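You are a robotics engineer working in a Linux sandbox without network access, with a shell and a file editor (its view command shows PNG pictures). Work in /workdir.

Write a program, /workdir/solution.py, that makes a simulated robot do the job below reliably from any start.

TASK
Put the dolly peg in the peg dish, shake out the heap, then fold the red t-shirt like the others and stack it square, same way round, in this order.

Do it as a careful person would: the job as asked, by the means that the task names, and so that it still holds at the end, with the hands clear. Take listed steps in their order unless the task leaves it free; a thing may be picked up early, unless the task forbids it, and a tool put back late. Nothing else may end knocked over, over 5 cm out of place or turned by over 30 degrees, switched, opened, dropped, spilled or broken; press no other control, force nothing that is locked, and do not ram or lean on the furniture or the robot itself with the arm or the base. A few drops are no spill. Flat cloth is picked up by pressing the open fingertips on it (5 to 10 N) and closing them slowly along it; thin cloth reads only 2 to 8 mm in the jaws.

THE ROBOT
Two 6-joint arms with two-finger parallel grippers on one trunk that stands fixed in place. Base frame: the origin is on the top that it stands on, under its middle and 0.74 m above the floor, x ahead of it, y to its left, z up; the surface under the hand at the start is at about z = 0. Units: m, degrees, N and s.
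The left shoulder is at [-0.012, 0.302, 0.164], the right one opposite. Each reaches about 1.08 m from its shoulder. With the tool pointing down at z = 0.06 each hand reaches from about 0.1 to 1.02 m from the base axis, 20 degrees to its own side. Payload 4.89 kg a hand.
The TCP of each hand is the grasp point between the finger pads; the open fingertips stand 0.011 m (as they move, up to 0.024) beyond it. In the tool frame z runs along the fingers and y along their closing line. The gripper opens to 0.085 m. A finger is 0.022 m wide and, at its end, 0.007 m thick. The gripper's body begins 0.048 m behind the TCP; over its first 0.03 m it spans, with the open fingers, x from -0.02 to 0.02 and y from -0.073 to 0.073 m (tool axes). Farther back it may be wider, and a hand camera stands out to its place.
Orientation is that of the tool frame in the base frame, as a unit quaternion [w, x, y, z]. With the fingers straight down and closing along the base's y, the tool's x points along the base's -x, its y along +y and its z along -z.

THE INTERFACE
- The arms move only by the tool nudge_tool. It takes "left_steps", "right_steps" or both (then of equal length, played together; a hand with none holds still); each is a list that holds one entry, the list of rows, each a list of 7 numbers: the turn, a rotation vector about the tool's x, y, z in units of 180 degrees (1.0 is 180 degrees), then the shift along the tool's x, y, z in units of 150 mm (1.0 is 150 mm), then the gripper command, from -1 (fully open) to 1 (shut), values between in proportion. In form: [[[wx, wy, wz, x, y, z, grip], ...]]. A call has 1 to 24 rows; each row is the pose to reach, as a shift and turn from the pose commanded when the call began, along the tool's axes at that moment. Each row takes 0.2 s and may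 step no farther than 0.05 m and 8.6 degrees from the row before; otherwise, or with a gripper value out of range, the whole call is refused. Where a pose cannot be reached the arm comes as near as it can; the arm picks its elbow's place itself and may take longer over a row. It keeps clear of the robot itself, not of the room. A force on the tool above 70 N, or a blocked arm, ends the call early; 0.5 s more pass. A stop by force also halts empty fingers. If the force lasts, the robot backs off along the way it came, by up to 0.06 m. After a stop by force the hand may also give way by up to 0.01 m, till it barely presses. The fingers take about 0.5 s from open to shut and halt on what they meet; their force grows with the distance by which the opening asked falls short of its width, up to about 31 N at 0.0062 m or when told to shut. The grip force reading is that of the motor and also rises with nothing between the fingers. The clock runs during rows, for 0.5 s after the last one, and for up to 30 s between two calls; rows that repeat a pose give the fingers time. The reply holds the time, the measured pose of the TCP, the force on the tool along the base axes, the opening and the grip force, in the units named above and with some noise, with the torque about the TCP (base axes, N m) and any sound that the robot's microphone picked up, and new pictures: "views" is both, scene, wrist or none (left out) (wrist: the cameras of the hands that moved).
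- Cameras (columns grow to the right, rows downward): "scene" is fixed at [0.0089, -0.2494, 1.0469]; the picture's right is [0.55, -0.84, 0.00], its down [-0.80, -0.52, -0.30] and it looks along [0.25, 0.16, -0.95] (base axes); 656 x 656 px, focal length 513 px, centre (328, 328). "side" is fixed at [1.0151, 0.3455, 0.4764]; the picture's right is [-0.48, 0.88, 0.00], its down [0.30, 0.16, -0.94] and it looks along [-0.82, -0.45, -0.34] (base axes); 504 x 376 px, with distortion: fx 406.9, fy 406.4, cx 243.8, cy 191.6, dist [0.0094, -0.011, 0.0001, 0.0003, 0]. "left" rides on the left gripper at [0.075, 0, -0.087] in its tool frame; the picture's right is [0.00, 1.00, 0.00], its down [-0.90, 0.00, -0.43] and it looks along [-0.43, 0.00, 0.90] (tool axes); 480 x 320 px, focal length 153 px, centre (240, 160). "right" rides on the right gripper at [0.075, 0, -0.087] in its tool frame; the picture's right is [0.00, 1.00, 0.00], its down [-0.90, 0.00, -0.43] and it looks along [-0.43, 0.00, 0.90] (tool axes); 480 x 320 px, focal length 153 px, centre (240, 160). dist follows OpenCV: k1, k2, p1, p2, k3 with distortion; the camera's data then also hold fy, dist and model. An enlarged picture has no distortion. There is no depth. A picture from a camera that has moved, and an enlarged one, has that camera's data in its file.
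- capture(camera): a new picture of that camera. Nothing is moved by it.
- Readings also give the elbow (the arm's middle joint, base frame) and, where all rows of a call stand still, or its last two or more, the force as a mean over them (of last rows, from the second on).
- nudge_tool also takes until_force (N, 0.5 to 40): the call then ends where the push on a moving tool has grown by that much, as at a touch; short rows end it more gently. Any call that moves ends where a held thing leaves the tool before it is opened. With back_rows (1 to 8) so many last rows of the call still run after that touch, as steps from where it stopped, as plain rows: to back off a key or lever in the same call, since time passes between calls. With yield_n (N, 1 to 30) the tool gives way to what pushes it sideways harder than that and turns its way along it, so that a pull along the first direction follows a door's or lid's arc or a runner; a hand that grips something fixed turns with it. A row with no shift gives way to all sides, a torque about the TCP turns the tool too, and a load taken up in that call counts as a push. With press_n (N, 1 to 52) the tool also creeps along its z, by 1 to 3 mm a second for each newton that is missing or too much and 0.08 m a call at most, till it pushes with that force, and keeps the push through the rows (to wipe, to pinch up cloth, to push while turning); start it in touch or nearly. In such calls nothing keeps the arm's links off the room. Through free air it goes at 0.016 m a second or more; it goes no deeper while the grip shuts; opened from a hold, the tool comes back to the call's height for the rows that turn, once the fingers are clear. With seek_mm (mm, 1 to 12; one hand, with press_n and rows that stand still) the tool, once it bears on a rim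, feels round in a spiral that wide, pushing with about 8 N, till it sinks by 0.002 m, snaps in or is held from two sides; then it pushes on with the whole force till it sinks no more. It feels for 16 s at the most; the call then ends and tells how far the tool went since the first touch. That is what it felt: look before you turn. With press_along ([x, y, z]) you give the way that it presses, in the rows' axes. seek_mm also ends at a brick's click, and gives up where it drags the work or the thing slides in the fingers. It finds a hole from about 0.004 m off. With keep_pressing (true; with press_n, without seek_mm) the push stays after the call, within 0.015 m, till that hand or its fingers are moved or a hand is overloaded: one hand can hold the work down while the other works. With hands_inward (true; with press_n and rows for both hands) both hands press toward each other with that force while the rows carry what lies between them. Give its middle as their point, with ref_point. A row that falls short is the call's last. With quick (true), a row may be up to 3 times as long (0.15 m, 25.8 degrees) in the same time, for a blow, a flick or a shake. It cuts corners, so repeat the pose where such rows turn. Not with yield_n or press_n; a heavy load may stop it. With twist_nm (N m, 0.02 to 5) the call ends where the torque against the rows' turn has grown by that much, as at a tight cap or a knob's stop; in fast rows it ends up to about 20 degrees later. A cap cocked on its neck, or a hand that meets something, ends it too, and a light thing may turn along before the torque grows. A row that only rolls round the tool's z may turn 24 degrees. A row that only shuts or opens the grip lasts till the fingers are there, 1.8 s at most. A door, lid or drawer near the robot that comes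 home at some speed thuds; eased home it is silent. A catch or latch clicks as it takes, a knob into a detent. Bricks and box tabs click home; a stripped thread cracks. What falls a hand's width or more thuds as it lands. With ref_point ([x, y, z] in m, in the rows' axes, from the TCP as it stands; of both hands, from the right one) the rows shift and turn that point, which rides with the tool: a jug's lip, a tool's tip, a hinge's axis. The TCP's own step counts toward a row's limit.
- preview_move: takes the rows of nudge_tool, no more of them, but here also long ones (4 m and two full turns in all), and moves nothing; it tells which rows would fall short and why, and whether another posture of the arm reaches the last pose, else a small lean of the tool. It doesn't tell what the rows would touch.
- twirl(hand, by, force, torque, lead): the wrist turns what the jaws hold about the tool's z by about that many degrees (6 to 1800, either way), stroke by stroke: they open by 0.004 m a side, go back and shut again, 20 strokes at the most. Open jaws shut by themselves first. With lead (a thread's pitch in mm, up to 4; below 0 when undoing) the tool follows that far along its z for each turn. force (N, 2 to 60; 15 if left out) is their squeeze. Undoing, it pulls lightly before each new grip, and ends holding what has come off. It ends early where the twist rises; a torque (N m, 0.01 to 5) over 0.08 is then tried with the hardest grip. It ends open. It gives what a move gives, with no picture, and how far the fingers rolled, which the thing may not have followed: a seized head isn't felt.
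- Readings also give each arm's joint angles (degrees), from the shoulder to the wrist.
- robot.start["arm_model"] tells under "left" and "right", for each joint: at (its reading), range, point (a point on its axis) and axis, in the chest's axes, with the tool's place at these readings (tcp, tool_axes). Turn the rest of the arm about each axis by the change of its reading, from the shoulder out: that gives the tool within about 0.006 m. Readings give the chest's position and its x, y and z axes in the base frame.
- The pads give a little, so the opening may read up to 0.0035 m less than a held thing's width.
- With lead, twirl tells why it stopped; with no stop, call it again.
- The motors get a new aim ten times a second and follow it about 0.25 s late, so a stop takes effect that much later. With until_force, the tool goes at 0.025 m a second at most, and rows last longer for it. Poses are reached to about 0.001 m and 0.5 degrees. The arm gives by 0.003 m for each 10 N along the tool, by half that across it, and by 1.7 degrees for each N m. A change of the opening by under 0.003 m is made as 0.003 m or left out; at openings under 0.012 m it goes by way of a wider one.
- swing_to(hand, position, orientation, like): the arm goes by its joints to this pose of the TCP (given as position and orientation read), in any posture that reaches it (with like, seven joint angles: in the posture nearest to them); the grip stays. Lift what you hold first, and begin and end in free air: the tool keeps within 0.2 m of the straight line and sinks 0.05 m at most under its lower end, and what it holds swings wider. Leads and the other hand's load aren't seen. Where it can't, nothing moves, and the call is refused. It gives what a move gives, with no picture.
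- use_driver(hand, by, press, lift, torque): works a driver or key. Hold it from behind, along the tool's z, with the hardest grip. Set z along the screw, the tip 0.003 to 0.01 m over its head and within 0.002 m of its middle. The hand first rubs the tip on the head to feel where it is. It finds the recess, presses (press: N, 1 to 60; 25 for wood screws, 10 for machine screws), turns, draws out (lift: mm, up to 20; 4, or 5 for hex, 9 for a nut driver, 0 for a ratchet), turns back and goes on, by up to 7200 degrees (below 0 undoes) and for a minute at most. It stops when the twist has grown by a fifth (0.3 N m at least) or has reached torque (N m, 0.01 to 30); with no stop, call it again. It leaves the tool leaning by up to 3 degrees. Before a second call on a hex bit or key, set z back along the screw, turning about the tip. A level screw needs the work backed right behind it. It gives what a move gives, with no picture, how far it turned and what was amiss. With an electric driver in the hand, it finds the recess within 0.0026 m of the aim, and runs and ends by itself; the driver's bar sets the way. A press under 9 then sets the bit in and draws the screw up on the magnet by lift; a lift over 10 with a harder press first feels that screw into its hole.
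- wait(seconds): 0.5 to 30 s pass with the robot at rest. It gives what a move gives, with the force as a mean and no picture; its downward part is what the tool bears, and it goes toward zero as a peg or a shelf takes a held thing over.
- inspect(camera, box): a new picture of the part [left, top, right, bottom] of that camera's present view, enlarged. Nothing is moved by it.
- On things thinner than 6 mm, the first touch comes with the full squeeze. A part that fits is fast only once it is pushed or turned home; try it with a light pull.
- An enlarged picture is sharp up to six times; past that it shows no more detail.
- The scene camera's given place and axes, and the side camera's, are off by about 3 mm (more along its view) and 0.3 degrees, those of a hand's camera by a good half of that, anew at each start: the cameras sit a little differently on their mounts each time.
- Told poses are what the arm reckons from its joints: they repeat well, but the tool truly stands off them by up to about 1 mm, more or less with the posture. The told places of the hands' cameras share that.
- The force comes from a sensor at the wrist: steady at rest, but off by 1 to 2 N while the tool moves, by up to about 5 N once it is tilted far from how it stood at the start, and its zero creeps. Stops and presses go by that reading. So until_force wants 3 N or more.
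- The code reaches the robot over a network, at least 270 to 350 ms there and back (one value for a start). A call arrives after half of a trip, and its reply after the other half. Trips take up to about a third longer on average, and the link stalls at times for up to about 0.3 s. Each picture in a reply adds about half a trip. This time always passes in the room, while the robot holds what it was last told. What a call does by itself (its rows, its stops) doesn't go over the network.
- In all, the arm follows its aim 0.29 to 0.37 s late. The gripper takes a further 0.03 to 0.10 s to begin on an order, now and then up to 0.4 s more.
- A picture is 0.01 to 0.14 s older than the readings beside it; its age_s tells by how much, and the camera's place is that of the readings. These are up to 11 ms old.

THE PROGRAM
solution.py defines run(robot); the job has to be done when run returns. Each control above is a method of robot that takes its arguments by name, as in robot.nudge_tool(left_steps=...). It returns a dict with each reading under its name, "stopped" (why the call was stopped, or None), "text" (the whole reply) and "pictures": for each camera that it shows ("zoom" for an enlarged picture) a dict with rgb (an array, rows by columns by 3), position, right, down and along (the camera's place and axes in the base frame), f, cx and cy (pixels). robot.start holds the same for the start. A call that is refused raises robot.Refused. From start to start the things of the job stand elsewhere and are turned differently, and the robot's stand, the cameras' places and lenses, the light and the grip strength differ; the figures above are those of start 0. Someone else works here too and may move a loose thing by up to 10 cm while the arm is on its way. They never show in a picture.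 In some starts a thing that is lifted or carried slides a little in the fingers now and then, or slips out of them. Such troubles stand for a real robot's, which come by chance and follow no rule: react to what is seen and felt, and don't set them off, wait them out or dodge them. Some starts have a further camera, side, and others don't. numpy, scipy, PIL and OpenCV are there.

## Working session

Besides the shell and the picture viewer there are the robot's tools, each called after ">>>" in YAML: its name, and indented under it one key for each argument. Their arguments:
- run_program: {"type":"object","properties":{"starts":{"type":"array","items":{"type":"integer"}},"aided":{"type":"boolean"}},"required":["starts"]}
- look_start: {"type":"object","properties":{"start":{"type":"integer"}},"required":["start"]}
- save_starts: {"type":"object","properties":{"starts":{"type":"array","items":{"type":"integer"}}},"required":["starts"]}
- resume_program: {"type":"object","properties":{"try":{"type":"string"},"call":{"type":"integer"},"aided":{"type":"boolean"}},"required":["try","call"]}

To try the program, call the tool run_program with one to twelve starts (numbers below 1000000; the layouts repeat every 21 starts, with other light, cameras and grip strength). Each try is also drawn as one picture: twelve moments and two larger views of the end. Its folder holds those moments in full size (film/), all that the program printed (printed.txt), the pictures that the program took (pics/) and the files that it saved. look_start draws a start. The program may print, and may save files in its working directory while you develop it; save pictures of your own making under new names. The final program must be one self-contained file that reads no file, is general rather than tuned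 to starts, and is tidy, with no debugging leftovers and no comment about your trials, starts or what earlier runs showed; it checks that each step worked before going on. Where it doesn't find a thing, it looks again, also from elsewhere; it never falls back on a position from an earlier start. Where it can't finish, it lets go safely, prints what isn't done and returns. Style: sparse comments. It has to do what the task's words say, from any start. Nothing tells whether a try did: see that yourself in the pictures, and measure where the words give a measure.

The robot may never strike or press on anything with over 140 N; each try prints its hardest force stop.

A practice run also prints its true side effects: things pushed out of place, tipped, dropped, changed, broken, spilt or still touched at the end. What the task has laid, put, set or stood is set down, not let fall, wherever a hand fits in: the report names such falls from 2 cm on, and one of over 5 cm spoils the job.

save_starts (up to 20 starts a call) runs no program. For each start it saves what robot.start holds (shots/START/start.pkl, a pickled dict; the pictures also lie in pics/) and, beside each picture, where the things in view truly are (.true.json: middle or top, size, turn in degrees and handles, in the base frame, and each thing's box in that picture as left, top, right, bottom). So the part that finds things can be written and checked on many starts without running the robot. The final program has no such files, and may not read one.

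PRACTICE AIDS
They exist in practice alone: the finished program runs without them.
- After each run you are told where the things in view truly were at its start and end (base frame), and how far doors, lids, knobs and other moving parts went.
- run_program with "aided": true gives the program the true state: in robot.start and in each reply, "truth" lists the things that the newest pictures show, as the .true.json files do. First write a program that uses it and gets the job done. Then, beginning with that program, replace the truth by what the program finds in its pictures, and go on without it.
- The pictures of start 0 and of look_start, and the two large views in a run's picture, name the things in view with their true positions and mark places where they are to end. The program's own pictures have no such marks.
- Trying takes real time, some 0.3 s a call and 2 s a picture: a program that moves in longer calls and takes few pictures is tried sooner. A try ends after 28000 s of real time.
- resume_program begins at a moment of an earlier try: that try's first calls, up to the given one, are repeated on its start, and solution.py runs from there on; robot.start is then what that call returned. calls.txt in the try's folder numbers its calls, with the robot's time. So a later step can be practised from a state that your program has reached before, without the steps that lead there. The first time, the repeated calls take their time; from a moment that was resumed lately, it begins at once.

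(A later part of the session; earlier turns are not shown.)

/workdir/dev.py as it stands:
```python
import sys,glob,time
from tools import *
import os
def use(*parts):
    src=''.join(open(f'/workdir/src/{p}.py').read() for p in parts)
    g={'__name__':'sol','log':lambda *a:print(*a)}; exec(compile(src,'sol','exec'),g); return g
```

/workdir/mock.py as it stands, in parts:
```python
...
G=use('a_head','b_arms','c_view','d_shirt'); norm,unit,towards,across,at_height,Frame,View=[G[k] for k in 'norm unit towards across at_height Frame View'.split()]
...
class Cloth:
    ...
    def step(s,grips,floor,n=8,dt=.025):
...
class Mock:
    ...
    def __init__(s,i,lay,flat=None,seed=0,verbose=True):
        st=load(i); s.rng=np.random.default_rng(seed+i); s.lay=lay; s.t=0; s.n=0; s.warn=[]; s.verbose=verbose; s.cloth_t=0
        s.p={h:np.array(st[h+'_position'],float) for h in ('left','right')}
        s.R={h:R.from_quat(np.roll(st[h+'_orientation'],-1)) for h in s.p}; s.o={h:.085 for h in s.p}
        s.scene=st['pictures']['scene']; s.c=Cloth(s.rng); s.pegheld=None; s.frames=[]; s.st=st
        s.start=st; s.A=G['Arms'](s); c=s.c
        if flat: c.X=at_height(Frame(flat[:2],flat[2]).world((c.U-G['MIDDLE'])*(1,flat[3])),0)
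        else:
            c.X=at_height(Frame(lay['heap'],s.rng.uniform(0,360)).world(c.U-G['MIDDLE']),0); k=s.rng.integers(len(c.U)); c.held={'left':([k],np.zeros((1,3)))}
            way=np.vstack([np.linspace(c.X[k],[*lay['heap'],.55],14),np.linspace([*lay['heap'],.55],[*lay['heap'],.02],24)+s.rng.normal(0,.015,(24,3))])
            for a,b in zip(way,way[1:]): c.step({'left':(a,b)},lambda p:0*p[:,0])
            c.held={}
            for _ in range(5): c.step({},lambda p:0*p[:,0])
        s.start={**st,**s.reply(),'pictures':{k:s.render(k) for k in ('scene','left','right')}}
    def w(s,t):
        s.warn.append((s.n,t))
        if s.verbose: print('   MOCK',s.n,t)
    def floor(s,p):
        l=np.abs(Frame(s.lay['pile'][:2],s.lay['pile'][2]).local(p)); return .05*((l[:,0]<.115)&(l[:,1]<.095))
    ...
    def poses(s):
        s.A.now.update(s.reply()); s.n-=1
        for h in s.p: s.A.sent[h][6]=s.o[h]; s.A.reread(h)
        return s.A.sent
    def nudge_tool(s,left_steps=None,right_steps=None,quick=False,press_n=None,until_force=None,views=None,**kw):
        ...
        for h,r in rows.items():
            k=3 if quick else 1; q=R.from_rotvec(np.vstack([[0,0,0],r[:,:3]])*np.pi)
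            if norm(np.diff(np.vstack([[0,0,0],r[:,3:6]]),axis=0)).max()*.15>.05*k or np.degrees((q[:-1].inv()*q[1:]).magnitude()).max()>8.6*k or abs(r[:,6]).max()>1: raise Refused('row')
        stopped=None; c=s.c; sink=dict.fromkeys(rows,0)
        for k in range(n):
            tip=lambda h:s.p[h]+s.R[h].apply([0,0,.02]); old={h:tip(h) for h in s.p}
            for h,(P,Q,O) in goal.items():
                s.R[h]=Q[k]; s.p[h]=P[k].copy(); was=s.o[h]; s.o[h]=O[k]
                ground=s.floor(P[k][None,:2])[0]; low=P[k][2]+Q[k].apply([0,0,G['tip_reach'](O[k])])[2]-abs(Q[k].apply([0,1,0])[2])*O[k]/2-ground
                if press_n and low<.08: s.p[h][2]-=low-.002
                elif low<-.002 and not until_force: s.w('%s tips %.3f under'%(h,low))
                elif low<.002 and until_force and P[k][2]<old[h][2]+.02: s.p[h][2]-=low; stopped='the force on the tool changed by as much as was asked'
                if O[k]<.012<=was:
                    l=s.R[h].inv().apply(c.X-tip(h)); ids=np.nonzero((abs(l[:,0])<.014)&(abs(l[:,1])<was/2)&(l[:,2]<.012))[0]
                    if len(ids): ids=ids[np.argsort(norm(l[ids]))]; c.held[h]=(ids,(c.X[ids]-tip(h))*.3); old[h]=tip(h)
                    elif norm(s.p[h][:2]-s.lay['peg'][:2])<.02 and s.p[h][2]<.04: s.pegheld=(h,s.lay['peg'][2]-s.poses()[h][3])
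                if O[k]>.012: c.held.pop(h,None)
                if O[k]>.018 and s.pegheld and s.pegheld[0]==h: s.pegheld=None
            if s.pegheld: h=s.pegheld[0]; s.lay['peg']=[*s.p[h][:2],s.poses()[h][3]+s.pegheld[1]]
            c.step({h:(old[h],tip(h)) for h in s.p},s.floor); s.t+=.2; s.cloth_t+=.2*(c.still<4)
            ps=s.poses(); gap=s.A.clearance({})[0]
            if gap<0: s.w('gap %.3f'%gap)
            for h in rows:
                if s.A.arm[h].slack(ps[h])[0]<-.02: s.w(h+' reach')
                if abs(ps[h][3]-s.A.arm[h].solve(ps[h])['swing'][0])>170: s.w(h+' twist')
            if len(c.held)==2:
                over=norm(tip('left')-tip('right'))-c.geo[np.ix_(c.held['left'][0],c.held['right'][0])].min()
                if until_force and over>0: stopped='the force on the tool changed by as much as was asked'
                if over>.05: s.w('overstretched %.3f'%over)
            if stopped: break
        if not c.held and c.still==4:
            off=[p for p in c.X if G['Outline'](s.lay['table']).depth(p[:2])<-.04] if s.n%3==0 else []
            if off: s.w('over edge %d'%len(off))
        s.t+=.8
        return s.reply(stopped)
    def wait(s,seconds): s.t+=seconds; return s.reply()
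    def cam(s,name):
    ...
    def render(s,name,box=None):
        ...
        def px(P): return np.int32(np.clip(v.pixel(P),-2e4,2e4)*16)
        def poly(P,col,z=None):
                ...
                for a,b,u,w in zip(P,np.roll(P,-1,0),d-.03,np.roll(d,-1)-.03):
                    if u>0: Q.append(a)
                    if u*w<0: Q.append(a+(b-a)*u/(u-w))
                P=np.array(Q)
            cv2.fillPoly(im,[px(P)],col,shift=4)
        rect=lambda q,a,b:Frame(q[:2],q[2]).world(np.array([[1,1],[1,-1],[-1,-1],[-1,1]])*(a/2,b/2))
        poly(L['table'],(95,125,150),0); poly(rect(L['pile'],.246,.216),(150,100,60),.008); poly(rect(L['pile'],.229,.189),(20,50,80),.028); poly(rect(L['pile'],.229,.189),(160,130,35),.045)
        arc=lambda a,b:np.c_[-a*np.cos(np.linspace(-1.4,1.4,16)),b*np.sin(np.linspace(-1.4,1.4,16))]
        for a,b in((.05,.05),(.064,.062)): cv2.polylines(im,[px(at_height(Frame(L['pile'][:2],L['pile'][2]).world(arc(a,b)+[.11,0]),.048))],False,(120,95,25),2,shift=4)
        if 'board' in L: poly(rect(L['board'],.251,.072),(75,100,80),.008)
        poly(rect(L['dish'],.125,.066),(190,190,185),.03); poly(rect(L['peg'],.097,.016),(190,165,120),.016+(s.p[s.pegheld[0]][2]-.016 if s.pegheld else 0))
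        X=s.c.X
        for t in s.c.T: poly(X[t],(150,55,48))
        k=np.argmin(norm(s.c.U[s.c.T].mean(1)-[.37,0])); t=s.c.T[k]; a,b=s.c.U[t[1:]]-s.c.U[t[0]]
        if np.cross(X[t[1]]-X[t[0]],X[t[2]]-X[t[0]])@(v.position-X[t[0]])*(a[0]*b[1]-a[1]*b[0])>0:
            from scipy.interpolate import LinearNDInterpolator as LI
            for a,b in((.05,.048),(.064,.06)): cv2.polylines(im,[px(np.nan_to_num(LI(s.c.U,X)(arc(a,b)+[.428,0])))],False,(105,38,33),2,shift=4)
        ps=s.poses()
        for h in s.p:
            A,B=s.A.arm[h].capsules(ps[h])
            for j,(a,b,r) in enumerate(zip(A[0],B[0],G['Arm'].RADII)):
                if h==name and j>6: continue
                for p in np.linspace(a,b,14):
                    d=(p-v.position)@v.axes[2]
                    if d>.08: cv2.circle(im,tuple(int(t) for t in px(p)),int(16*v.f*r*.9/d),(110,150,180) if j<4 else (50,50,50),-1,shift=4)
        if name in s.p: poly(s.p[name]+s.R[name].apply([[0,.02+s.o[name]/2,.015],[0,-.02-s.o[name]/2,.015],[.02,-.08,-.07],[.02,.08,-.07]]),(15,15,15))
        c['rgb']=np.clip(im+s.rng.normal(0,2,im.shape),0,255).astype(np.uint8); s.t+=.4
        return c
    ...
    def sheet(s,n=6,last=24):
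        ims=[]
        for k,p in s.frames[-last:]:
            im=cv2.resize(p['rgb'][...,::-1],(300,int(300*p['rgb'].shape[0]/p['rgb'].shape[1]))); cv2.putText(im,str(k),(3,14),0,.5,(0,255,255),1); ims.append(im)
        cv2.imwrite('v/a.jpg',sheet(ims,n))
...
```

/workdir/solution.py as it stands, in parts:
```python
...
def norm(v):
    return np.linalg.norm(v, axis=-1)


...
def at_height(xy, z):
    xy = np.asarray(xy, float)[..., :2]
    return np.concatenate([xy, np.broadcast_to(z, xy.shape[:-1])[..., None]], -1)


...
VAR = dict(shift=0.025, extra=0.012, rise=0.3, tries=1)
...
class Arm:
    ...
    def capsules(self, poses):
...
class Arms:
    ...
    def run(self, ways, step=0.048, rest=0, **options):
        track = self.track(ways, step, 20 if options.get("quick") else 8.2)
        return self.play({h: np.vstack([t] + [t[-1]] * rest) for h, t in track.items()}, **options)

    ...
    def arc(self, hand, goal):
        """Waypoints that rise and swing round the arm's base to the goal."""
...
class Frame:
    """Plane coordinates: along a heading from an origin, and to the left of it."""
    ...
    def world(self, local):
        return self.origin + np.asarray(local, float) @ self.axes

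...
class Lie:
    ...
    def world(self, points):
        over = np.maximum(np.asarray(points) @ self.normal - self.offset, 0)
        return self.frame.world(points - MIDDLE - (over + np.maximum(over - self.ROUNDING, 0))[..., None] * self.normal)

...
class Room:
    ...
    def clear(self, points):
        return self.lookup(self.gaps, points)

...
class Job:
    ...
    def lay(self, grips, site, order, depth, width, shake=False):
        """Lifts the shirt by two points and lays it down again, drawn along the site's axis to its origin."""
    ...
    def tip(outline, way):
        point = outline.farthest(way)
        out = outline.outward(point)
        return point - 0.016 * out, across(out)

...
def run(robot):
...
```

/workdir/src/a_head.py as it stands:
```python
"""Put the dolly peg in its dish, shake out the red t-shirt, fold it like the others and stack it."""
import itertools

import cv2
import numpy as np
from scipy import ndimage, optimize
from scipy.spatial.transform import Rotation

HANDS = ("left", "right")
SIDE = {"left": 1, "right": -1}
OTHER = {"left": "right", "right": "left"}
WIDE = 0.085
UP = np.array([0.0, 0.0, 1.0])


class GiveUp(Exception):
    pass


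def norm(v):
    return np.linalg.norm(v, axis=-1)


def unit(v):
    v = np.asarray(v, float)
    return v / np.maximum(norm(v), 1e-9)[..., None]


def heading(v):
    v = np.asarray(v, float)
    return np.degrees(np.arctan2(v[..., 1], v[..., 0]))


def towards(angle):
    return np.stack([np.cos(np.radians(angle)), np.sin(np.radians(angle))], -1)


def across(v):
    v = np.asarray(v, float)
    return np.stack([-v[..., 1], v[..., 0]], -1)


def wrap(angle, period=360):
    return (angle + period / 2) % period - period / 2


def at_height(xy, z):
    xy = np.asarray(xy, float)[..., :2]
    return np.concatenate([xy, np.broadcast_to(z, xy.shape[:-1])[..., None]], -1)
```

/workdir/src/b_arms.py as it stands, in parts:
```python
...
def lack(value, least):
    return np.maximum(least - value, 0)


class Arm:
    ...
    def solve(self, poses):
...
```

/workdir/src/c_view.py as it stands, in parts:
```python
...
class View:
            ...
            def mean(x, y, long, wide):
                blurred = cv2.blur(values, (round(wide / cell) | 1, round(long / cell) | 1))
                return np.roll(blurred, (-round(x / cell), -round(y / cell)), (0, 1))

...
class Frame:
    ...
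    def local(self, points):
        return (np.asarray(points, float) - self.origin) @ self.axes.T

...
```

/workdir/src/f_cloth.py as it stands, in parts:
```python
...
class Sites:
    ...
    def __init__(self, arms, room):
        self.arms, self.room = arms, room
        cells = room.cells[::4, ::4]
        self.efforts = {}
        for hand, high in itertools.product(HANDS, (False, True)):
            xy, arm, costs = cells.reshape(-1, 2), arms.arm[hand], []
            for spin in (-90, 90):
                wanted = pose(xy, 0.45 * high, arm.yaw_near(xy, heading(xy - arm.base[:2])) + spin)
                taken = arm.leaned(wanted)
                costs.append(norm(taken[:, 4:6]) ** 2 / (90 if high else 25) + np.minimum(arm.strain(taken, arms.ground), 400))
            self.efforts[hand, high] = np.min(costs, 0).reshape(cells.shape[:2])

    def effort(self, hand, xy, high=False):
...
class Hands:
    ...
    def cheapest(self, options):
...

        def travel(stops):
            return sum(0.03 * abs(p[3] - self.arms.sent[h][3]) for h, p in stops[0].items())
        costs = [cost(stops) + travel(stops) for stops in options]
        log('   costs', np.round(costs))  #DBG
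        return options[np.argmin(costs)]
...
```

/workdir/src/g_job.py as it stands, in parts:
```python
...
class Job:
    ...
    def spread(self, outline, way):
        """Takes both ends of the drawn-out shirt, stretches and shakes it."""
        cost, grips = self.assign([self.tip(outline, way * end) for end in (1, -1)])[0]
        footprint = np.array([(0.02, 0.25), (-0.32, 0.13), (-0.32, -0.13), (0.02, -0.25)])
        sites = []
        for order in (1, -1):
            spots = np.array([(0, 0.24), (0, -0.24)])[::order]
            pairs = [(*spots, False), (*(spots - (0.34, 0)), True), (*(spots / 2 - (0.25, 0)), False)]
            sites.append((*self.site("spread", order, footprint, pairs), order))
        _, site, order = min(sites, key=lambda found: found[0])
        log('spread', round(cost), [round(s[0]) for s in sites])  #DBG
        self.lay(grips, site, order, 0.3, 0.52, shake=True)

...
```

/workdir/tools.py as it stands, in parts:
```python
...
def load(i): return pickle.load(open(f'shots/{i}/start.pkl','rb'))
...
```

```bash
                          over(-0.045, 0.128, 15), over(0.065, 0.027, 30)], 0.03, rest=1)
        self.hands.release(HANDS, self.pile.axes[0], 0.015)

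    def stacked(self):
        """Whether the shirt lies square on the pile, collar up at the right end."""
        outline = self.see(PILE_TOP + 0.015)
        local = self.pile.local(outline.ring)
        errors = np.r_[local.max(0), -local.min(0)] - np.tile(self.pile_size, 2) / 2
        nape = Frame(self.pile.world((local[:, 0].max() - 0.014, 0)), self.pile.angle)
        collar = self.view.neckline(nape, PILE_TOP + 0.03)
        log('stacked', errors.round(3), 'collar %.3f' % collar, 'fill %.2f' % (outline.area / np.prod(np.ptp(local, axis=0))))  #DBG
        return np.abs(errors).max() < 0.022 and collar > 0.04

    def do_shirt(self):
        self.sites, self.known, self.trails = Sites(self.arms, self.room), {}, {}
        self.handed = self.handedness()
        for attempt in range(VAR['tries']):
            shirt, outline = self.shake_out()
            try:
                self.stack(shirt, self.fold_sides(shirt, outline))
            except Dropped:
                log('   DROPPED', [self.arms.opening(h) for h in HANDS])  #DBG
                self.hands.let_go()
                continue
            if self.stacked():
                return
        raise GiveUp("the shirt does not lie square on the pile")


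def edges(shirt, outline):
    """The left and right edges of the outline, sideways in the shirt's frame, from the hem to the shoulders."""
    local = shirt.local(outline.ring)
    bands = [local[np.argsort(np.abs(local[:, 0] - along))[:30], 1] for along in (0.04, 0.13, 0.22, 0.3, 0.36)]
    return np.array([[band.max() for band in bands], [band.min() for band in bands]])


def run(robot):
    job = Job(robot)
    try:
        job.survey()
        job.put_peg_away()
        job.do_shirt()
    except (GiveUp, robot.Refused) as reason:
        print("Not done:", reason)
        if job.hands:
            job.hands.let_go()
E
python - <<'E'
s=open('/workdir/src/b_arms.py').read()
old=s[s.index('    def choices(self'):s.index('        (a, b, radii), right')]
new='''    def leanings(self, hand, wanted):
        """A pose with every spare lean, and their costs."""
        taken = self.arm[hand].leaned(changed([wanted] * len(LEANS), lean=wanted[4:6] + LEANS))
        return taken, self.awkward(hand, wanted[None], taken)

    def choices(self, wanted):
        """The leanings of both hands, and the cost of each pair of them."""
        taken, cost = zip(*[self.leanings(h, wanted[h]) if h in wanted else (self.sent[h][None], np.zeros(1)) for h in HANDS])
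        taken = dict(zip(HANDS, taken))
'''
s=s.replace(old,new)
open('/workdir/src/b_arms.py','w').write(s)
s=open('/workdir/src/c_view.py').read()
s=s.replace('''    def farthest(self''','''    def nearest(self, point):
        return self.ring[np.argmin(norm(self.ring - point))]

    def farthest(self''')
open('/workdir/src/c_view.py','w').write(s)
s=open('/workdir/src/d_shirt.py').read()
s=s.replace('''    @staticmethod
    def apart''','''    def flat(self, outline):
        """Misfit and frame of the pattern laid flat, set by the body alone, and the body's worst fault (m)."""
        misfit, lie = self.fit(outline, flat=True)[0]
        ring = spaced(PATTERN, 0.008)
        body = ring[(ring[:, 0] < 0.21) | (np.abs(ring[:, 1]) < 0.115)]

        def gaps(numbers):
            return np.array([outline.depth(p) for p in Frame(numbers[:2], numbers[2]).world(body)])
        best = optimize.least_squares(gaps, [*lie.world(np.zeros(2)), lie.frame.angle], loss="soft_l1", f_scale=0.003,
                                      x_scale=[0.01, 0.01, 2], diff_step=1e-3, max_nfev=20)
        return misfit, Frame(best.x[:2], best.x[2]), np.sort(np.abs(best.fun))[-4]

    @staticmethod
    def apart''')
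open('/workdir/src/d_shirt.py','w').write(s)
E
cat > src/x_dbg.py <<'E'
import time as _t
_T0 = _t.time(); _LOG = []
VAR = dict(shift=0.025, extra=0.012, rise=0.3, tries=1)
def log(*a):
    line = ' '.join(str(x) for x in a); _LOG.append(line)
    if VAR.get('print'): print(line)
    else: open('log.txt', 'a').write(line + '\n')
def truth(arms):
    return [(x.get('lies_open'), x.get('top_z')) for x in arms.now.get('truth', []) if x['name'] == 'red t-shirt'] or ''
E
cat > build.sh <<'E'
cd /workdir/src; cat a_head.py x_dbg.py b_arms.py c_view.py d_shirt.py e_room.py f_cloth.py g_job.py "$@" > ../solution.py
E
sh build.sh; python - <<'E'
# table polygons etc. for the mock
from dev import *
G=use('a_head','b_arms','c_view','d_shirt','e_room'); globals().update(G)
LAY=json.load(open('lay.json'))
LAY['0']['pile']=[0.117,0.181,-96]; LAY['4'].update(pile=[.259,-.22,54],dish=[.143,-.06,54]); LAY['17']['pile']=[.224,-.25,45]
for i in range(21):
    class Rb: start=load(i)
    A=Arms(Rb); E=Eyes(A); P=Rb.start['pictures']
    vs=[E.view(P['scene'],'scene')]+[E.view({**P[h],'rgb':P[h]['rgb'][:185]},h) for h in HANDS]
    keep=[]; R0=Room.rectangle
    class R2(Room):
        def rectangle(s,v): keep.append(R0(s,v)); return keep[-1]
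    R2(vs,[a.base for a in A.arm.values()]); f,size=keep[0]
    LAY[str(i)]['table']=f.world(np.array([[1,1],[1,-1],[-1,-1],[-1,1]])*size/2).round(3).tolist()
    print(i,f.angle,size.round(2),end='; ')
json.dump(LAY,open('lay2.json','w'))
E
```

```text
0 0.0 [0.78 1.39]; 1 0.0 [0.8  1.31]; 2 -45.0 [0.8 1.3]; 3 0.0 [0.79 1.22]; 4 -45.0 [0.79 1.32]; 5 -45.0 [0.8 1.4]; 6 0.0 [0.8  1.27]; 7 0.0 [0.8  1.31]; 8 0.0 [0.81 1.11]; 9 -45.0 [0.8  1.37]; 10 -45.0 [0.79 1.19]; 11 0.0 [0.8  1.39]; 12 -45.0 [0.8 1.3]; 13 0.0 [0.8  1.36]; 14 -45.0 [0.8  1.26]; 15 -45.0 [0.8  1.41]; 16 0.0 [0.81 1.39]; 17 -45.0 [0.8  1.26]; 18 0.0 [0.81 1.16]; 19 0.0 [0.8 1.3]; 20 -45.0 [0.8 1.4]; 
```

```bash
cd /workdir; python - <<'E'
s=open('mock.py').read()
s=s.replace("A,B=s.A.arm[h].capsules(ps[h])","A,B,_=s.A.arm[h].capsules(ps[h])")
s=s.replace("G['tip_reach'](O[k])","0.023")
s=s.replace("poly(rect(L['dish'],.125,.066),(190,190,185),.03);","poly(rect(L['dish'],.125,.066),(200,200,195),.03); poly(rect(L['dish'],.115,.056),(160,160,155),.03);")
s=s.replace("s.pegheld=(h,s.lay['peg'][2]-s.poses()[h][3])","s.pegheld=(h,s.lay['peg'][2]-s.poses()[h][3])")
s=s.replace("elif norm(s.p[h][:2]-s.lay['peg'][:2])<.02 and s.p[h][2]<.04","elif norm(tip(h)[:2]-s.lay['peg'][:2])<.03 and s.p[h][2]<.04")
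s=s.replace("s.lay['peg']=[*s.p[h][:2],","s.lay['peg']=[*tip(h)[:2],")
s=s.replace("if press_n and low<.08: s.p[h][2]-=low-.002","if press_n and low<.08: s.p[h]+=Q[k].apply([0,0,1])*(low-.002)/-Q[k].apply([0,0,1])[2]")
s=s.replace("for a,b in((.05,.05),(.064,.062)): cv2.polylines(im,[px(at_height(Frame(L['pile'][:2],L['pile'][2]).world(arc(a,b)+[.11,0]),.048))],False,(120,95,25),2,shift=4)",
 "poly(Frame(L['pile'][:2],L['pile'][2]).world(arc(.06,.06)+[.111,0]),(130,105,28),.048)")
a=s.index("            for a,b in((.05,.048)"); b=s.index("        ps=s.poses()\n        for h in s.p:\n            A,B")
s=s[:a]+"            poly(np.nan_to_num(LI(s.c.U,X)(arc(.06,.06)*[1,.97]+[.428,0]-[.004,0])),(120,43,38))\n"+s[b:]
s=s[:s.index('LAY1=')]+'''def layout(i):
    L=json.load(open('lay2.json'))[str(i%21)]; L['table']=np.array(L['table']); L['pile'][2]+=90; L.pop('board',None); return L
'''
open('mock.py','w').write(s)
E
cat > m.py <<'E'
from mock import *
import solution, traceback
solution.VAR['print']=len(sys.argv)<3 or sys.argv[2]=='v'
if not solution.VAR['print']: solution.log=lambda *a:solution._LOG.append(' '.join(map(str,a)))
for i in map(int,sys.argv[1].split(',')):
    solution._LOG.clear()
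    m=Mock(i,layout(i),verbose=solution.VAR['print']); t=time.time()
    try: solution.run(m)
    except Exception: traceback.print_exc()
    L=solution._LOG
    print('==',i,'cpu %.0f sim %.0f'%(time.time()-t,m.t),' '.join(l.split()[0] for l in L if not l.startswith((' ','see'))),[l for l in L if l.startswith('stacked')],m.warn[:6],len(m.warn),flush=True)
    open('v/mock%d.txt'%i,'w').write('\n'.join(L))
m.sheet(6,36)
E
timeout 550 python m.py 1 2>&1 | cut -c1-200 | head -150
```

```text
   pile [ 0.555 -0.202] 1 [0.23  0.19  0.992 0.001 0.199]
   dish score 0.48 [ 0.309 -0.204] 62.0
   dish score 0.68 [ 0.308 -0.205] 62.0
   peg score 0.11 [ 0.323 -0.177] 110.0
   peg score 0.56 [ 0.302 -0.327] 153.0
   peg plan [(6, 'left', [-207.0, 0.0, 0.0]), (3, 'left', [-27.0, 0.0, 0.0]), (28, 'right', [153.0, -7.0, -13.0]), (10, 'right', [-27.0, -13.0, 7.0])]
   peg score 0.79 [ 0.31  -0.331] 152.0
   peg plan [(5, 'left', [-208.0, 0.0, 0.0]), (2, 'left', [-28.0, 0.0, 0.0])]
   peg grasp [ 3.10e-01 -3.31e-01  3.00e-03 -2.80e+01  0.00e+00  0.00e+00  3.40e-02] 0.016
   dish score 0.61 [ 0.308 -0.205] 62.0
   peg down [ 3.08e-01 -2.05e-01  1.00e-03  6.20e+01  0.00e+00  0.00e+00  0.00e+00] 0.016
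   dish score 0.66 [ 0.307 -0.205] 62.0
   peg score 0.40 [ 0.307 -0.205] 62.0
handedness [ 16. 238.]
see 41 [3.5700e-01 3.5700e-01 9.1789e+01 8.4000e-02 6.9000e-02] 0.005 
   fit 13.22 flat 28.01 fault 0.281 [  0.43   0.42 318.11  89.98  -0.  ]
   costs [  4.   4.   6. 177.]
trail left [0.368 0.382] [0.13 0.09] [0.6  0.36]
   pinched {'left': ([0.368, 0.382, 0.001], [68.0, -1.0, 0.0], 0.003)}
   MOCK 32 left reach
   MOCK 32 left reach
   MOCK 32 left reach
   MOCK 32 left reach
   MOCK 32 left reach
   MOCK 33 left reach
   MOCK 33 left reach
   MOCK 33 left reach
   MOCK 33 left reach
   MOCK 33 left reach
   MOCK 33 left reach
   MOCK 33 left reach
   MOCK 33 left reach
   MOCK 33 left reach
   MOCK 33 left reach
see 71 [ 0.549  0.33  42.242  0.15   0.076] 0.008 
   fit 7.59 flat 16.37 fault 0.232 [ 0.47  0.35 76.75 90.02 -0.  ]
   costs [26.  1. 24.  6.]
trail left [0.507 0.293] [0.13 0.09] [0.6  0.36]
   pinched {'left': ([0.507, 0.293, 0.001], [23.0, 0.0, 0.0], 0.003)}
see 96 [ 0.462  0.285 29.285  0.311  0.076] 0.018 
   fit 2.62 flat 6.32 fault 0.138 [ 5.4000e-01  2.3000e-01  2.3752e+02  9.0010e+01 -0.0000e+00]
   costs [5. 0. 8. 3.]
trail left [0.343 0.211] [0.13 0.09] [0.6  0.36]
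   pinched {'left': ([0.343, 0.211, 0.001], [23.0, 0.0, 0.0], 0.003)}
see 120 [ 0.422  0.244 25.761  0.395  0.103] 0.025 
   fit 1.70 flat 4.50 fault 0.152 [ 4.5000e-01  1.8000e-01  2.0595e+02  8.9960e+01 -0.0000e+00]
   costs [ 1.  6.  3. 25.]
trail left [0.366 0.26 ] [0.13 0.09] [0.6  0.36]
   pinched {'left': ([0.366, 0.26, 0.001], [30.0, 0.0, 0.0], 0.003)}
see 146 [ 0.473  0.282 28.033  0.266  0.079] 0.017 
   fit 3.00 flat 7.08 fault 0.143 [ 5.300e-01  2.100e-01  3.260e+01  2.698e+02 -0.000e+00]
   costs [  5.   0. 130.   4.]
trail left [0.374 0.214] [0.13 0.09] [0.6  0.36]
   pinched {'left': ([0.374, 0.214, 0.001], [62.0, 0.0, 0.0], 0.003)}
see 170 [ 0.392  0.242 28.974  0.432  0.081] 0.02 
   fit 2.28 flat 5.60 fault 0.150 [ 0.36  0.32 20.86 90.11 -0.  ]
spread 0 [1, 0]
   costs [147.   3. 225.  81.]
lay [0.39 0.25] 30 0.401 -> [0.28 0.26] 142.5 -1
   pinched {'left': ([0.564, 0.345, 0.001], [16.0, 0.0, 0.0], 0.003), 'right': ([0.216, 0.146, 0.001], [18.0, 0.0, 0.0], 0.003)}
   STOP the force on the tool changed by as much as was asked [] {'left': ([0.71, 0.26, 0.39, 38.63, 0.0, 0.0, 0.0], [0.68, 0.22, 0.4, 38.63, 0.0, 0.0, 0.0]), 'right': ([0.39, -0.16, 0.39, 40.3, 0.0, 
   stretched 0.404
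see 194 [ 0.379  0.174 51.525  0.404  0.263] 0.055 
   fit 0.48 flat 1.52 fault 0.124 [3.0000e-01 2.5000e-01 1.1400e+01 1.3101e+02 1.0000e-02]
   costs [1. 4. 4. 3.]
trail left [0.409 0.393] [0.13 0.09] [0.6  0.36]
   pinched {'left': ([0.409, 0.393, 0.001], [96.0, 0.0, 0.0], 0.003)}
see 218 [ 0.375  0.23  31.15   0.435  0.079] 0.021 
   fit 2.24 flat 5.53 fault 0.151 [  0.29   0.28 225.27 270.03  -0.  ]
   costs [ 8.  3. 28.  2.]
trail right [0.194 0.139] [ 0.19 -0.04] [0.62 0.29]
   pinched {'right': ([0.194, 0.139, 0.001], [40.0, 0.0, 0.0], 0.003)}
see 242 [ 0.425  0.156 35.012  0.424  0.092] 0.026 
   fit 1.63 flat 4.32 fault 0.137 [ 4.4000e-01  7.0000e-02  2.0148e+02  8.9980e+01 -0.0000e+00]
   costs [ 6.  1. 15.  2.]
trail left [0.269 0.036] [0.13 0.09] [0.6  0.36]
   pinched {'left': ([0.269, 0.036, 0.001], [23.0, 0.0, 0.0], 0.003)}
see 266 [ 0.401  0.254 37.22   0.442  0.11 ] 0.029 
   fit 1.37 flat 3.77 fault 0.153 [ 4.6000e-01  1.9000e-01  4.0690e+01  2.6981e+02 -0.0000e+00]
spread 0 [1, 0]
   costs [117.   2. 122.   7.]
lay [0.41 0.24] 32 0.413 -> [0.28 0.26] 142.5 -1
   pinched {'left': ([0.586, 0.348, 0.001], [48.0, 0.0, 0.0], 0.003), 'right': ([0.238, 0.128, 0.001], [16.0, 0.0, 0.0], 0.003)}
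   STOP the force on the tool changed by as much as was asked [] {'left': ([0.71, 0.26, 0.39, 67.83, 0.0, 0.0, 0.0], [0.68, 0.23, 0.4, 67.83, 0.0, 0.0, 0.0]), 'right': ([0.39, -0.16, 0.39, 36.47, 0.0,
   stretched 0.417
see 291 [ 0.309  0.201 13.472  0.361  0.35 ] 0.069 
   fit 0.24 flat 1.03 fault 0.135 [2.9000e-01 2.2000e-01 1.1843e+02 2.3790e+01 1.0000e-02]
   costs [1. 4. 5. 3.]
trail left [0.425 0.392] [0.13 0.09] [0.6  0.36]
   pinched {'left': ([0.425, 0.392, 0.001], [92.0, 0.0, 0.0], 0.003)}
see 315 [ 0.397  0.227 24.435  0.468  0.112] 0.03 
   fit 1.28 flat 3.54 fault 0.148 [ 4.5000e-01  1.8000e-01  3.8770e+01  2.6985e+02 -0.0000e+00]
spread 1 [1, 0]
   costs [267.   3. 401. 116.]
lay [0.39 0.25] 26 0.437 -> [0.28 0.26] 142.5 -1
   pinched {'left': ([0.582, 0.348, 0.001], [11.0, 0.0, 0.0], 0.003), 'right': ([0.19, 0.155, 0.001], [27.0, 0.0, 0.0], 0.003)}
   STOP the force on the tool changed by as much as was asked [] {'left': ([0.71, 0.26, 0.39, 37.32, 0.0, 0.0, 0.0], [0.69, 0.24, 0.4, 37.32, 0.0, 0.0, 0.0]), 'right': ([0.39, -0.16, 0.39, 53.1, 0.0, 
   stretched 0.441
see 339 [ 0.39   0.166 50.375  0.437  0.26 ] 0.059 
   fit 0.40 flat 1.37 fault 0.121 [3.1000e-01 2.2000e-01 2.7157e+02 2.2967e+02 2.0000e-02]
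   costs [ 1.  5.  4. 70.]
trail left [0.433 0.395] [0.13 0.09] [0.6  0.36]
   pinched {'left': ([0.433, 0.395, 0.001], [74.0, 0.0, 0.0], 0.003)}
see 365 [ 0.387  0.229 28.937  0.432  0.082] 0.024 
   fit 1.83 flat 4.71 fault 0.143 [ 0.37  0.3  16.27 89.93 -0.  ]
   costs [7. 1. 7. 1.]
trail right [0.208 0.137] [ 0.19 -0.04] [0.62 0.29]
   pinched {'right': ([0.208, 0.137, 0.001], [13.0, 0.0, 0.0], 0.003)}
see 389 [ 0.434  0.15  34.071  0.431  0.088] 0.023 
   fit 1.94 flat 4.95 fault 0.146 [ 5.0000e-01  1.0000e-01  4.9110e+01  2.7004e+02 -0.0000e+00]
   costs [ 4.  1. 63.  3.]
trail left [0.273 0.034] [0.13 0.09] [0.6  0.36]
   pinched {'left': ([0.273, 0.034, 0.001], [35.0, 0.0, 0.0], 0.003)}
see 413 [ 0.387  0.222 28.93   0.446  0.102] 0.029 
   fit 1.35 flat 3.74 fault 0.139 [ 4.4000e-01  1.7000e-01  4.1900e+01  2.6996e+02 -0.0000e+00]
spread 0 [1, 0]
   costs [188.   2. 206.   8.]
lay [0.39 0.23] 32 0.415 -> [0.28 0.26] 142.5 -1
   pinched {'left': ([0.562, 0.334, 0.001], [39.0, 0.0, 0.0], 0.003), 'right': ([0.209, 0.116, 0.001], [25.0, 0.0, 0.0], 0.003)}
   STOP the force on the tool changed by as much as was asked [] {'left': ([0.71, 0.26, 0.39, 59.65, 0.0, 0.0, 0.0], [0.68, 0.23, 0.4, 59.65, 0.0, 0.0, 0.0]), 'right': ([0.39, -0.16, 0.39, 45.84, 0.0,
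   stretched 0.419
see 438 [ 0.367  0.183 51.222  0.428  0.237] 0.046 
   fit 0.73 flat 1.99 fault 0.130 [ 2.9000e-01  2.8000e-01  1.5797e+02  3.4293e+02 -0.0000e+00]
   costs [ 6.  0. 37.  2.]
trail left [0.165 0.091] [0.13 0.09] [0.6  0.36]
   pinched {'left': ([0.165, 0.09, 0.001], [42.0, 0.0, 0.0], 0.003)}
see 461 [ 0.399  0.254 30.729  0.429  0.101] 0.027 
   fit 1.52 flat 4.10 fault 0.143 [ 4.8000e-01  1.9000e-01  4.5140e+01  2.7007e+02 -0.0000e+00]
   costs [ 8.  2. 16.  2.]
trail right [0.233 0.145] [ 0.19 -0.04] [0.62 0.29]
   pinched {'right': ([0.233, 0.145, 0.001], [32.0, 0.0, 0.0], 0.003)}
see 485 [ 0.437  0.16  38.691  0.442  0.083] 0.024 
   fit 1.75 flat 4.56 fault 0.137 [ 5.1000e-01  1.1000e-01  4.5420e+01  2.6996e+02 -0.0000e+00]
   costs [7. 1. 7. 2.]
trail left [0.258 0.052] [0.13 0.09] [0.6  0.36]
   pinched {'left': ([0.258, 0.052, 0.001], [3.0, 0.0, 0.0], 0.003)}
see 509 [ 0.404  0.244 34.384  0.412  0.083] 0.023 
   fit 1.93 flat 4.94 fault 0.127 [ 4.3000e-01  1.7000e-01  2.0545e+02  9.0150e+01 -0.0000e+00]
   costs [ 1.  6.  3. 26.]
trail left [0.368 0.247] [0.13 0.09] [0.6  0.36]
   pinched {'left': ([0.368, 0.247, 0.001], [30.0, 0.0, 0.0], 0.003)}
see 534 [ 0.48   0.281 39.891  0.251  0.091] 0.014 
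   fit 3.69 flat 8.51 fault 0.152 [  0.41   0.32 240.06 269.98  -0.  ]
   costs [ 6.  1. 93.  3.]
trail left [0.381 0.228] [0.13 0.09] [0.6  0.36]
   pinched {'left': ([0.381, 0.228, 0.001], [38.0, 0.0, 0.0], 0.003)}
see 558 [ 0.423  0.25  27.724  0.367  0.091] 0.021 
   fit 2.19 flat 5.44 fault 0.145 [ 4.7000e-01  1.9000e-01  2.2888e+02  8.9940e+01 -0.0000e+00]
   costs [11.  3.  7.  2.]
trail right [0.263 0.194] [ 0.19 -0.04] [0.62 0.29]
```

```bash
cd /workdir; python - <<'E'
s=open('mock.py').read()
s=s.replace("                if O[k]>.012: c.held.pop(h,None)\n","""                if O[k]>.012 and h in c.held: s.ideal({g:tip(g) for g in c.held}); c.held={}
""")
s=s.replace("c.held[h]=(ids,(c.X[ids]-tip(h))*.3); old[h]=tip(h)","c.held[h]=(ids,(c.X[ids]-tip(h))*.3); old[h]=tip(h); s.X0=c.X.copy(); s.top=0; s.p0=tip(h)")
s=s.replace("            ps=s.poses(); gap=","            s.top=max(getattr(s,'top',0),*[s.p[g][2] for g in c.held],0)\n            ps=s.poses(); gap=")
s=s.replace("    def wait(s,","""    def ideal(s,tips):
        c=s.c; T=[t[:2] for t in tips.values()]; ids=[c.held[g][0][0] for g in tips]
        if len(T)==1 and s.top<.2:
            n=unit(T[0]-s.p0[:2]); m=(T[0]+s.p0[:2])/2; X=s.X0[:,:2]; d=np.minimum((X-m)@n,0); X=X-2*d[:,None]*n
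        elif len(T)==1:
            a=unit(c.X[:,:2].mean(0)-T[0]); r=c.U-c.U[ids[0]]; far=unit(r[norm(r).argmax()]); X=T[0]+norm(r)[:,None]*a*.98+(r@across(far))[:,None]*across(a)*.4
        else:
            if s.floor(np.array(T)).any():
                F=Frame(s.lay['pile'][:2],s.lay['pile'][2]); u=c.U.copy(); u[:,1]=np.clip(u[:,1],-.094,.094)*np.sign((c.U[ids[0],1]-c.U[ids[1],1])*(F.local(T[0])-F.local(T[1]))[1]); u[:,0]=abs(u[:,0]-.21)-.112
                c.X=at_height(F.world(u),.05+.02*(c.U[:,0]>.21)); c.V*=0; c.still=9; return
            e=unit(T[0]-T[1]); m=(T[0]+T[1])/2; n=across(e); n*=np.sign((c.X[:,:2].mean(0)-m)@n); A,B=c.U[ids]; r=c.U-(A+B)/2; ee=unit(A-B); d=r@across(ee); d*=np.sign(d.mean())
            if d.min()<-.075: d=abs(d)
            X=m+(r@ee)[:,None]*e+d[:,None]*n
        c.X=at_height(X,s.floor(X)); c.V*=0; c.still=9
    def wait(s,""")
s=s.replace("if not c.held and c.still==4:","if not c.held and c.still==9:").replace("if s.n%3==0 else []","; c.still=10")
s=s.replace("s.w(h+' reach')","s.w(h+' reach %s'%ps[h].round(2).tolist())")
s=s.replace("            c.held={}\n            for _ in range(5): c.step({},lambda p:0*p[:,0])","            c.held={}; c.X=at_height(lay['heap']+(c.U-G['MIDDLE'])*.38@Frame((0,0),s.rng.uniform(0,360)).axes,0); c.V*=0; c.still=10")
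open('mock.py','w').write(s)

s=open('src/f_cloth.py').read()
s=s.replace('''            self.efforts[hand, high] = np.min(costs, 0).reshape(cells.shape[:2])
''','''            robot = np.min([norm(xy - other.base[:2]) for other in arms.arm.values()] + [norm(xy) + 0.1], 0)
            cramped = (20 * lack(robot, 0.4)) ** 2 + (8 * lack(0.7, norm(xy - arm.base[:2]))) ** 2
            self.efforts[hand, high] = (np.min(costs, 0) + cramped).reshape(cells.shape[:2])
''')
open('src/f_cloth.py','w').write(s)
s=open('src/g_job.py').read()
s=s.replace("pairs = [(*spots, False), (*(spots - (0.34, 0)), True), (*(spots / 2 - (0.25, 0)), False)]",
"""pairs = [(*spots, False), (*(spots - (0.34, 0)), True)]
            pairs += [(*np.array([(-0.25, -0.05), (-0.08, 0.14)])[::-order * side] * (1, side), False) for side in (1, -1)]""")
open('src/g_job.py','w').write(s)
s=open('src/x_dbg.py').read()
s+="np.set_printoptions(suppress=True, linewidth=200)\n"
open('src/x_dbg.py','w').write(s)
E
sh build.sh; timeout 550 python m.py 1 2>&1 | cut -c1-200 | tail -n +15 | head -90
```

```text
see 41 [  0.356   0.354 106.097   0.174   0.163] 0.02 
   fit 2.42 flat 5.85 fault 0.227 [  0.4    0.28 215.78  90.04  -0.  ]
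   costs [2. 4. 2. 7.]
trail left [0.412 0.297] [ 0.32 -0.02] [0.59 0.45]
   pinched {'left': ([0.412, 0.297, 0.001], [-63.0, 0.0, 0.0], 0.003)}
see 66 [ 0.479  0.237 40.794  0.428  0.192] 0.045 
   fit 0.61 flat 2.10 fault 0.144 [  0.53   0.19 243.19  89.96  -0.  ]
   costs [ 3.  3. 45.  4.]
trail left [0.364 0.066] [ 0.32 -0.02] [0.59 0.45]
   pinched {'left': ([0.364, 0.066, 0.001], [61.0, 0.0, 0.0], 0.003)}
see 89 [ 0.462  0.236 80.552  0.448  0.179] 0.048 
   fit 0.50 flat 1.91 fault 0.146 [  0.38   0.22 258.42 270.01  -0.  ]
spread 0 [12, 3]
   costs [154.   5. 159.  10.]
lay [0.47 0.23] 61 0.446 -> [0.32 0.27] 157.5 -1
   pinched {'left': ([0.577, 0.429, 0.001], [61.0, 0.0, 0.0], 0.003), 'right': ([0.362, 0.039, 0.001], [46.0, 0.0, 0.0], 0.003)}
   STOP the force on the tool changed by as much as was asked [] {'left': ([0.74, 0.38, 0.39, 67.41, 0.0, 0.0, 0.0], [0.72, 0.35, 0.4, 67.41, 0.0, 0.0, 0.0]), 'right': ([0.53, -0.11, 0.39, 52.67, 0.0,
   stretched 0.448
see 113 [ 0.46   0.219 67.569  0.513  0.291] 0.085 
   fit 0.02 flat 0.66 fault 0.123 [  0.37   0.25 294.8  222.69   0.04]
   costs [793.   6. 793.   5.]
lay [0.43 0.1 ] 25 0.248 -> [0.6 0.2] 22.5 1
   pinched {'left': ([0.546, 0.154, 0.001], [51.0, 0.0, 0.0], 0.003), 'right': ([0.321, 0.051, 0.001], [-0.0, 0.0, 0.0], 0.003)}
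   MOCK 61 left twist
   MOCK 61 left twist
   MOCK 62 left twist
   MOCK 63 left twist
   MOCK 63 left twist
   MOCK 63 left twist
see 137 [  0.431   0.131 112.083   0.464   0.431] 0.141 
   fit 0.01 flat 0.01 fault 0.003 [ 0.44  0.13 22.49 -0.14  1.01]
   neckline 0.216
   plans [(46, -1), (92, 1), (71, 1)] 18
   costs [ 13.  15. 322. 324.]
lay [0.59 0.2 ] 113 0.249 -> [ 0.35 -0.01] 247.5 -1
   pinched {'left': ([0.541, 0.31, 0.001], [-44.0, 0.0, 0.0], 0.003), 'right': ([0.637, 0.08, 0.001], [-91.0, 0.0, 0.0], 0.003)}
see 159 [  0.421   0.158 157.507   0.464   0.431] 0.141 
   fit 0.01 flat 0.01 fault 0.003 [  0.42   0.15 247.53   1.51   1.01]
   neckline 0.001
   foldable 1 0.056 0.04
   costs [3. 2. 1. 4.]
fold 1 right [0.308 0.219]
   pinched {'right': ([0.58, -0.01, 0.001], [-89.0, 0.0, 0.0], 0.003)}
see 175 [ 0.36   0.183 68.036  0.431  0.337] 0.105 
   edges [[0.07, 0.078, 0.087, 0.096, 0.099], [-0.158, -0.157, -0.157, -0.222, -0.211]]
   costs [  6.  10.   2. 131.]
fold -1 right [ 0.306 -0.219]
   pinched {'right': ([0.188, 0.153, 0.001], [44.0, 0.0, 0.0], 0.003)}
see 190 [ 0.422  0.157 66.659  0.431  0.209] 0.07 
   edges [[0.071, 0.078, 0.086, 0.093, 0.102], [-0.072, -0.079, -0.088, -0.094, -0.103]]
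   costs [1372.   79. 1319.   16.]
stack [ 0.352 -0.005] -23 91 width 0.175 length 0.392 off -0.000
   pinched {'left': ([0.432, -0.04, 0.001], [-22.0, -3.0, 1.0], 0.003), 'right': ([0.271, 0.029, 0.001], [-22.0, 13.0, 1.0], 0.003)}
see 219 [ 0.553 -0.202  1.082  0.221  0.193] 0.04 
stacked [-0.002  0.002 -0.006  0.001] collar 0.204 fill 0.93
== 1 cpu 15 sim 219 handedness trail trail spread lay lay lay fold fold stack stacked ['stacked [-0.002  0.002 -0.006  0.001] collar 0.204 fill 0.93'] [(61, 'left twist'), (61, 'left twist'), (62, 'le
```

```bash
cd /workdir; python - <<'E'
s=open('src/g_job.py').read()
open('src/g_job.py','w').write(s)
s=open('src/f_cloth.py').read()
s=s.replace('''        def travel(stops):
            return sum(0.03 * abs(p[3] - self.arms.sent[h][3]) for h, p in stops[0].items())
''','''        def travel(stops):
            twists = [abs(p[3] - self.arms.arm[h].solve(p)["swing"][0]) for stop in stops for h, p in stop.items()]
            return sum(0.03 * abs(p[3] - self.arms.sent[h][3]) for h, p in stops[0].items()) + 0.6 * lack(120, max(twists))
''')
open('src/f_cloth.py','w').write(s)
E
sh build.sh; (OMP_NUM_THREADS=1 timeout 570 python m.py 0,2,3,4,5,6,7,8,9,10 q > v/o1.txt 2>&1 &  OMP_NUM_THREADS=1 timeout 570 python m.py 11,12,13,14,15,16,17,18,19,20 q > v/o2.txt 2>&1; wait); cat v/o1.txt v/o2.txt | cut -c1-420
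```

```text
== 0 cpu 16 sim 199 handedness trail spread lay lay lay fold fold stack stacked ['stacked [-0.001  0.002 -0.006  0.001] collar 0.208 fill 0.93'] [(89, 'right twist'), (89, 'right twist'), (89, 'right twist'), (89, 'right twist'), (89, 'right twist'), (89, 'right twist')] 49
== 2 cpu 13 sim 175 handedness trail spread lay lay fold fold stack stacked ['stacked [-0.002  0.001 -0.006  0.002] collar 0.206 fill 0.93'] [] 0
== 3 cpu 13 sim 167 handedness trail spread lay lay fold fold stack stacked ['stacked [-0.002  0.002 -0.005  0.001] collar 0.208 fill 0.93'] [] 0
== 4 cpu 15 sim 188 handedness trail spread lay lay fold fold stack stacked ['stacked [-0.     0.    -0.02   0.003] collar 0.212 fill 0.91'] [(78, 'right reach [0.2, -0.18, 0.48, 68.31, 4.31, 8.09, 0.0]'), (79, 'right reach [0.2, -0.19, 0.48, 67.67, 7.62, 13.74, 0.0]'), (79, 'right reach [0.19, -0.19, 0.48, 67.04, 10.93, 19.39, 0.0]'), (79, 'right reach [0.19, -0.19, 0.48, 66.4, 14.24, 25.05, 0.0]'), (79, 'right reac
== 5 cpu 18 sim 230 handedness trail spread lay lay lay fold fold stack stacked ['stacked [-0.001  0.001 -0.006  0.001] collar 0.208 fill 0.93'] [(57, 'left twist'), (57, 'left twist'), (57, 'left twist'), (57, 'left twist'), (57, 'left twist'), (57, 'left twist')] 77
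== 6 cpu 16 sim 224 handedness trail trail spread lay lay lay fold fold stack stacked ['stacked [-0.001  0.001 -0.006  0.001] collar 0.208 fill 0.93'] [] 0
== 7 cpu 13 sim 176 handedness trail spread lay lay fold fold stack stacked ['stacked [-0.002  0.001 -0.005  0.001] collar 0.206 fill 0.93'] [] 0
== 8 cpu 15 sim 233 handedness trail trail spread lay lay lay fold fold stack stacked ['stacked [-0.001  0.002 -0.006  0.001] collar 0.206 fill 0.93'] [] 0
== 9 cpu 13 sim 198 handedness trail trail spread lay lay fold fold stack stacked ['stacked [-0.001  0.002 -0.006  0.002] collar 0.205 fill 0.93'] [] 0
== 10 cpu 15 sim 221 handedness trail spread lay lay lay fold fold stack stacked ['stacked [-0.002  0.002 -0.005  0.001] collar 0.207 fill 0.93'] [(91, 'right reach [0.18, -0.21, 0.48, 72.36, -0.13, 2.35, 0.0]'), (91, 'right reach [0.17, -0.22, 0.48, 71.75, 3.6, 8.94, 0.0]'), (91, 'right reach [0.17, -0.22, 0.48, 71.15, 7.34, 15.53, 0.0]'), (91, 'right reach [0.17, -0.22, 0.48, 70.54, 11.07, 22.13, 0.0]'), (91, 'righ
== 11 cpu 14 sim 197 handedness trail trail spread lay lay fold fold stack stacked ['stacked [-0.002  0.002 -0.005  0.001] collar 0.206 fill 0.93'] [] 0
== 12 cpu 14 sim 198 handedness trail trail spread lay lay fold fold stack stacked ['stacked [-0.002  0.001 -0.006  0.002] collar 0.206 fill 0.93'] [] 0
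== 13 cpu 15 sim 199 handedness trail trail spread lay lay fold fold stack stacked ['stacked [-0.002  0.002 -0.005  0.   ] collar 0.206 fill 0.93'] [] 0
== 14 cpu 15 sim 218 handedness trail trail spread lay lay fold fold stack stacked ['stacked [-0.002  0.001 -0.006  0.002] collar 0.209 fill 0.93'] [(90, 'right reach [0.19, -0.19, 0.48, 66.8, 4.11, 6.58, 0.0]'), (91, 'right reach [0.19, -0.19, 0.48, 66.15, 7.33, 12.52, 0.0]'), (91, 'right reach [0.18, -0.19, 0.48, 65.51, 10.55, 18.46, 0.0]'), (91, 'right reach [0.18, -0.19, 0.48, 64.86, 13.77, 24.4, 0.0]'), (91, 'ri
== 15 cpu 15 sim 218 handedness trail trail spread lay lay fold fold stack stacked ['stacked [ 0.     0.    -0.005  0.001] collar 0.212 fill 0.89'] [(90, 'right reach [0.18, -0.18, 0.48, 60.37, 4.26, 6.19, 0.0]'), (90, 'right reach [0.18, -0.18, 0.48, 59.79, 7.3, 12.27, 0.0]'), (90, 'right reach [0.17, -0.19, 0.48, 59.21, 10.34, 18.36, 0.0]'), (90, 'right reach [0.17, -0.19, 0.48, 58.64, 13.38, 24.45, 0.0]'), (90, 'r
== 16 cpu 14 sim 170 handedness trail spread lay lay fold fold stack stacked ['stacked [-0.001  0.    -0.006  0.001] collar 0.206 fill 0.93'] [] 0
== 17 cpu 15 sim 236 handedness trail trail spread lay lay fold fold stack stacked ['stacked [-0.     0.    -0.006  0.001] collar 0.211 fill 0.89'] [(92, 'right reach [0.18, -0.19, 0.48, 61.65, 3.49, 5.41, 0.0]'), (92, 'right reach [0.17, -0.19, 0.48, 61.08, 6.6, 11.63, 0.0]'), (92, 'right reach [0.17, -0.19, 0.48, 60.51, 9.72, 17.84, 0.0]'), (92, 'right reach [0.17, -0.19, 0.48, 59.95, 12.84, 24.06, 0.0]'), (92, 'ri
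== 18 cpu 15 sim 224 handedness trail trail spread lay lay lay fold fold stack stacked ['stacked [-0.002  0.001 -0.005  0.001] collar 0.208 fill 0.93'] [] 0
== 19 cpu 13 sim 181 handedness trail spread lay lay fold fold stack stacked ['stacked [-0.001  0.002 -0.005  0.002] collar 0.208 fill 0.92'] [] 0
== 20 cpu 14 sim 168 handedness trail spread lay lay fold fold stack stacked ['stacked [-0.001  0.002 -0.005  0.002] collar 0.205 fill 0.92'] [] 0
```

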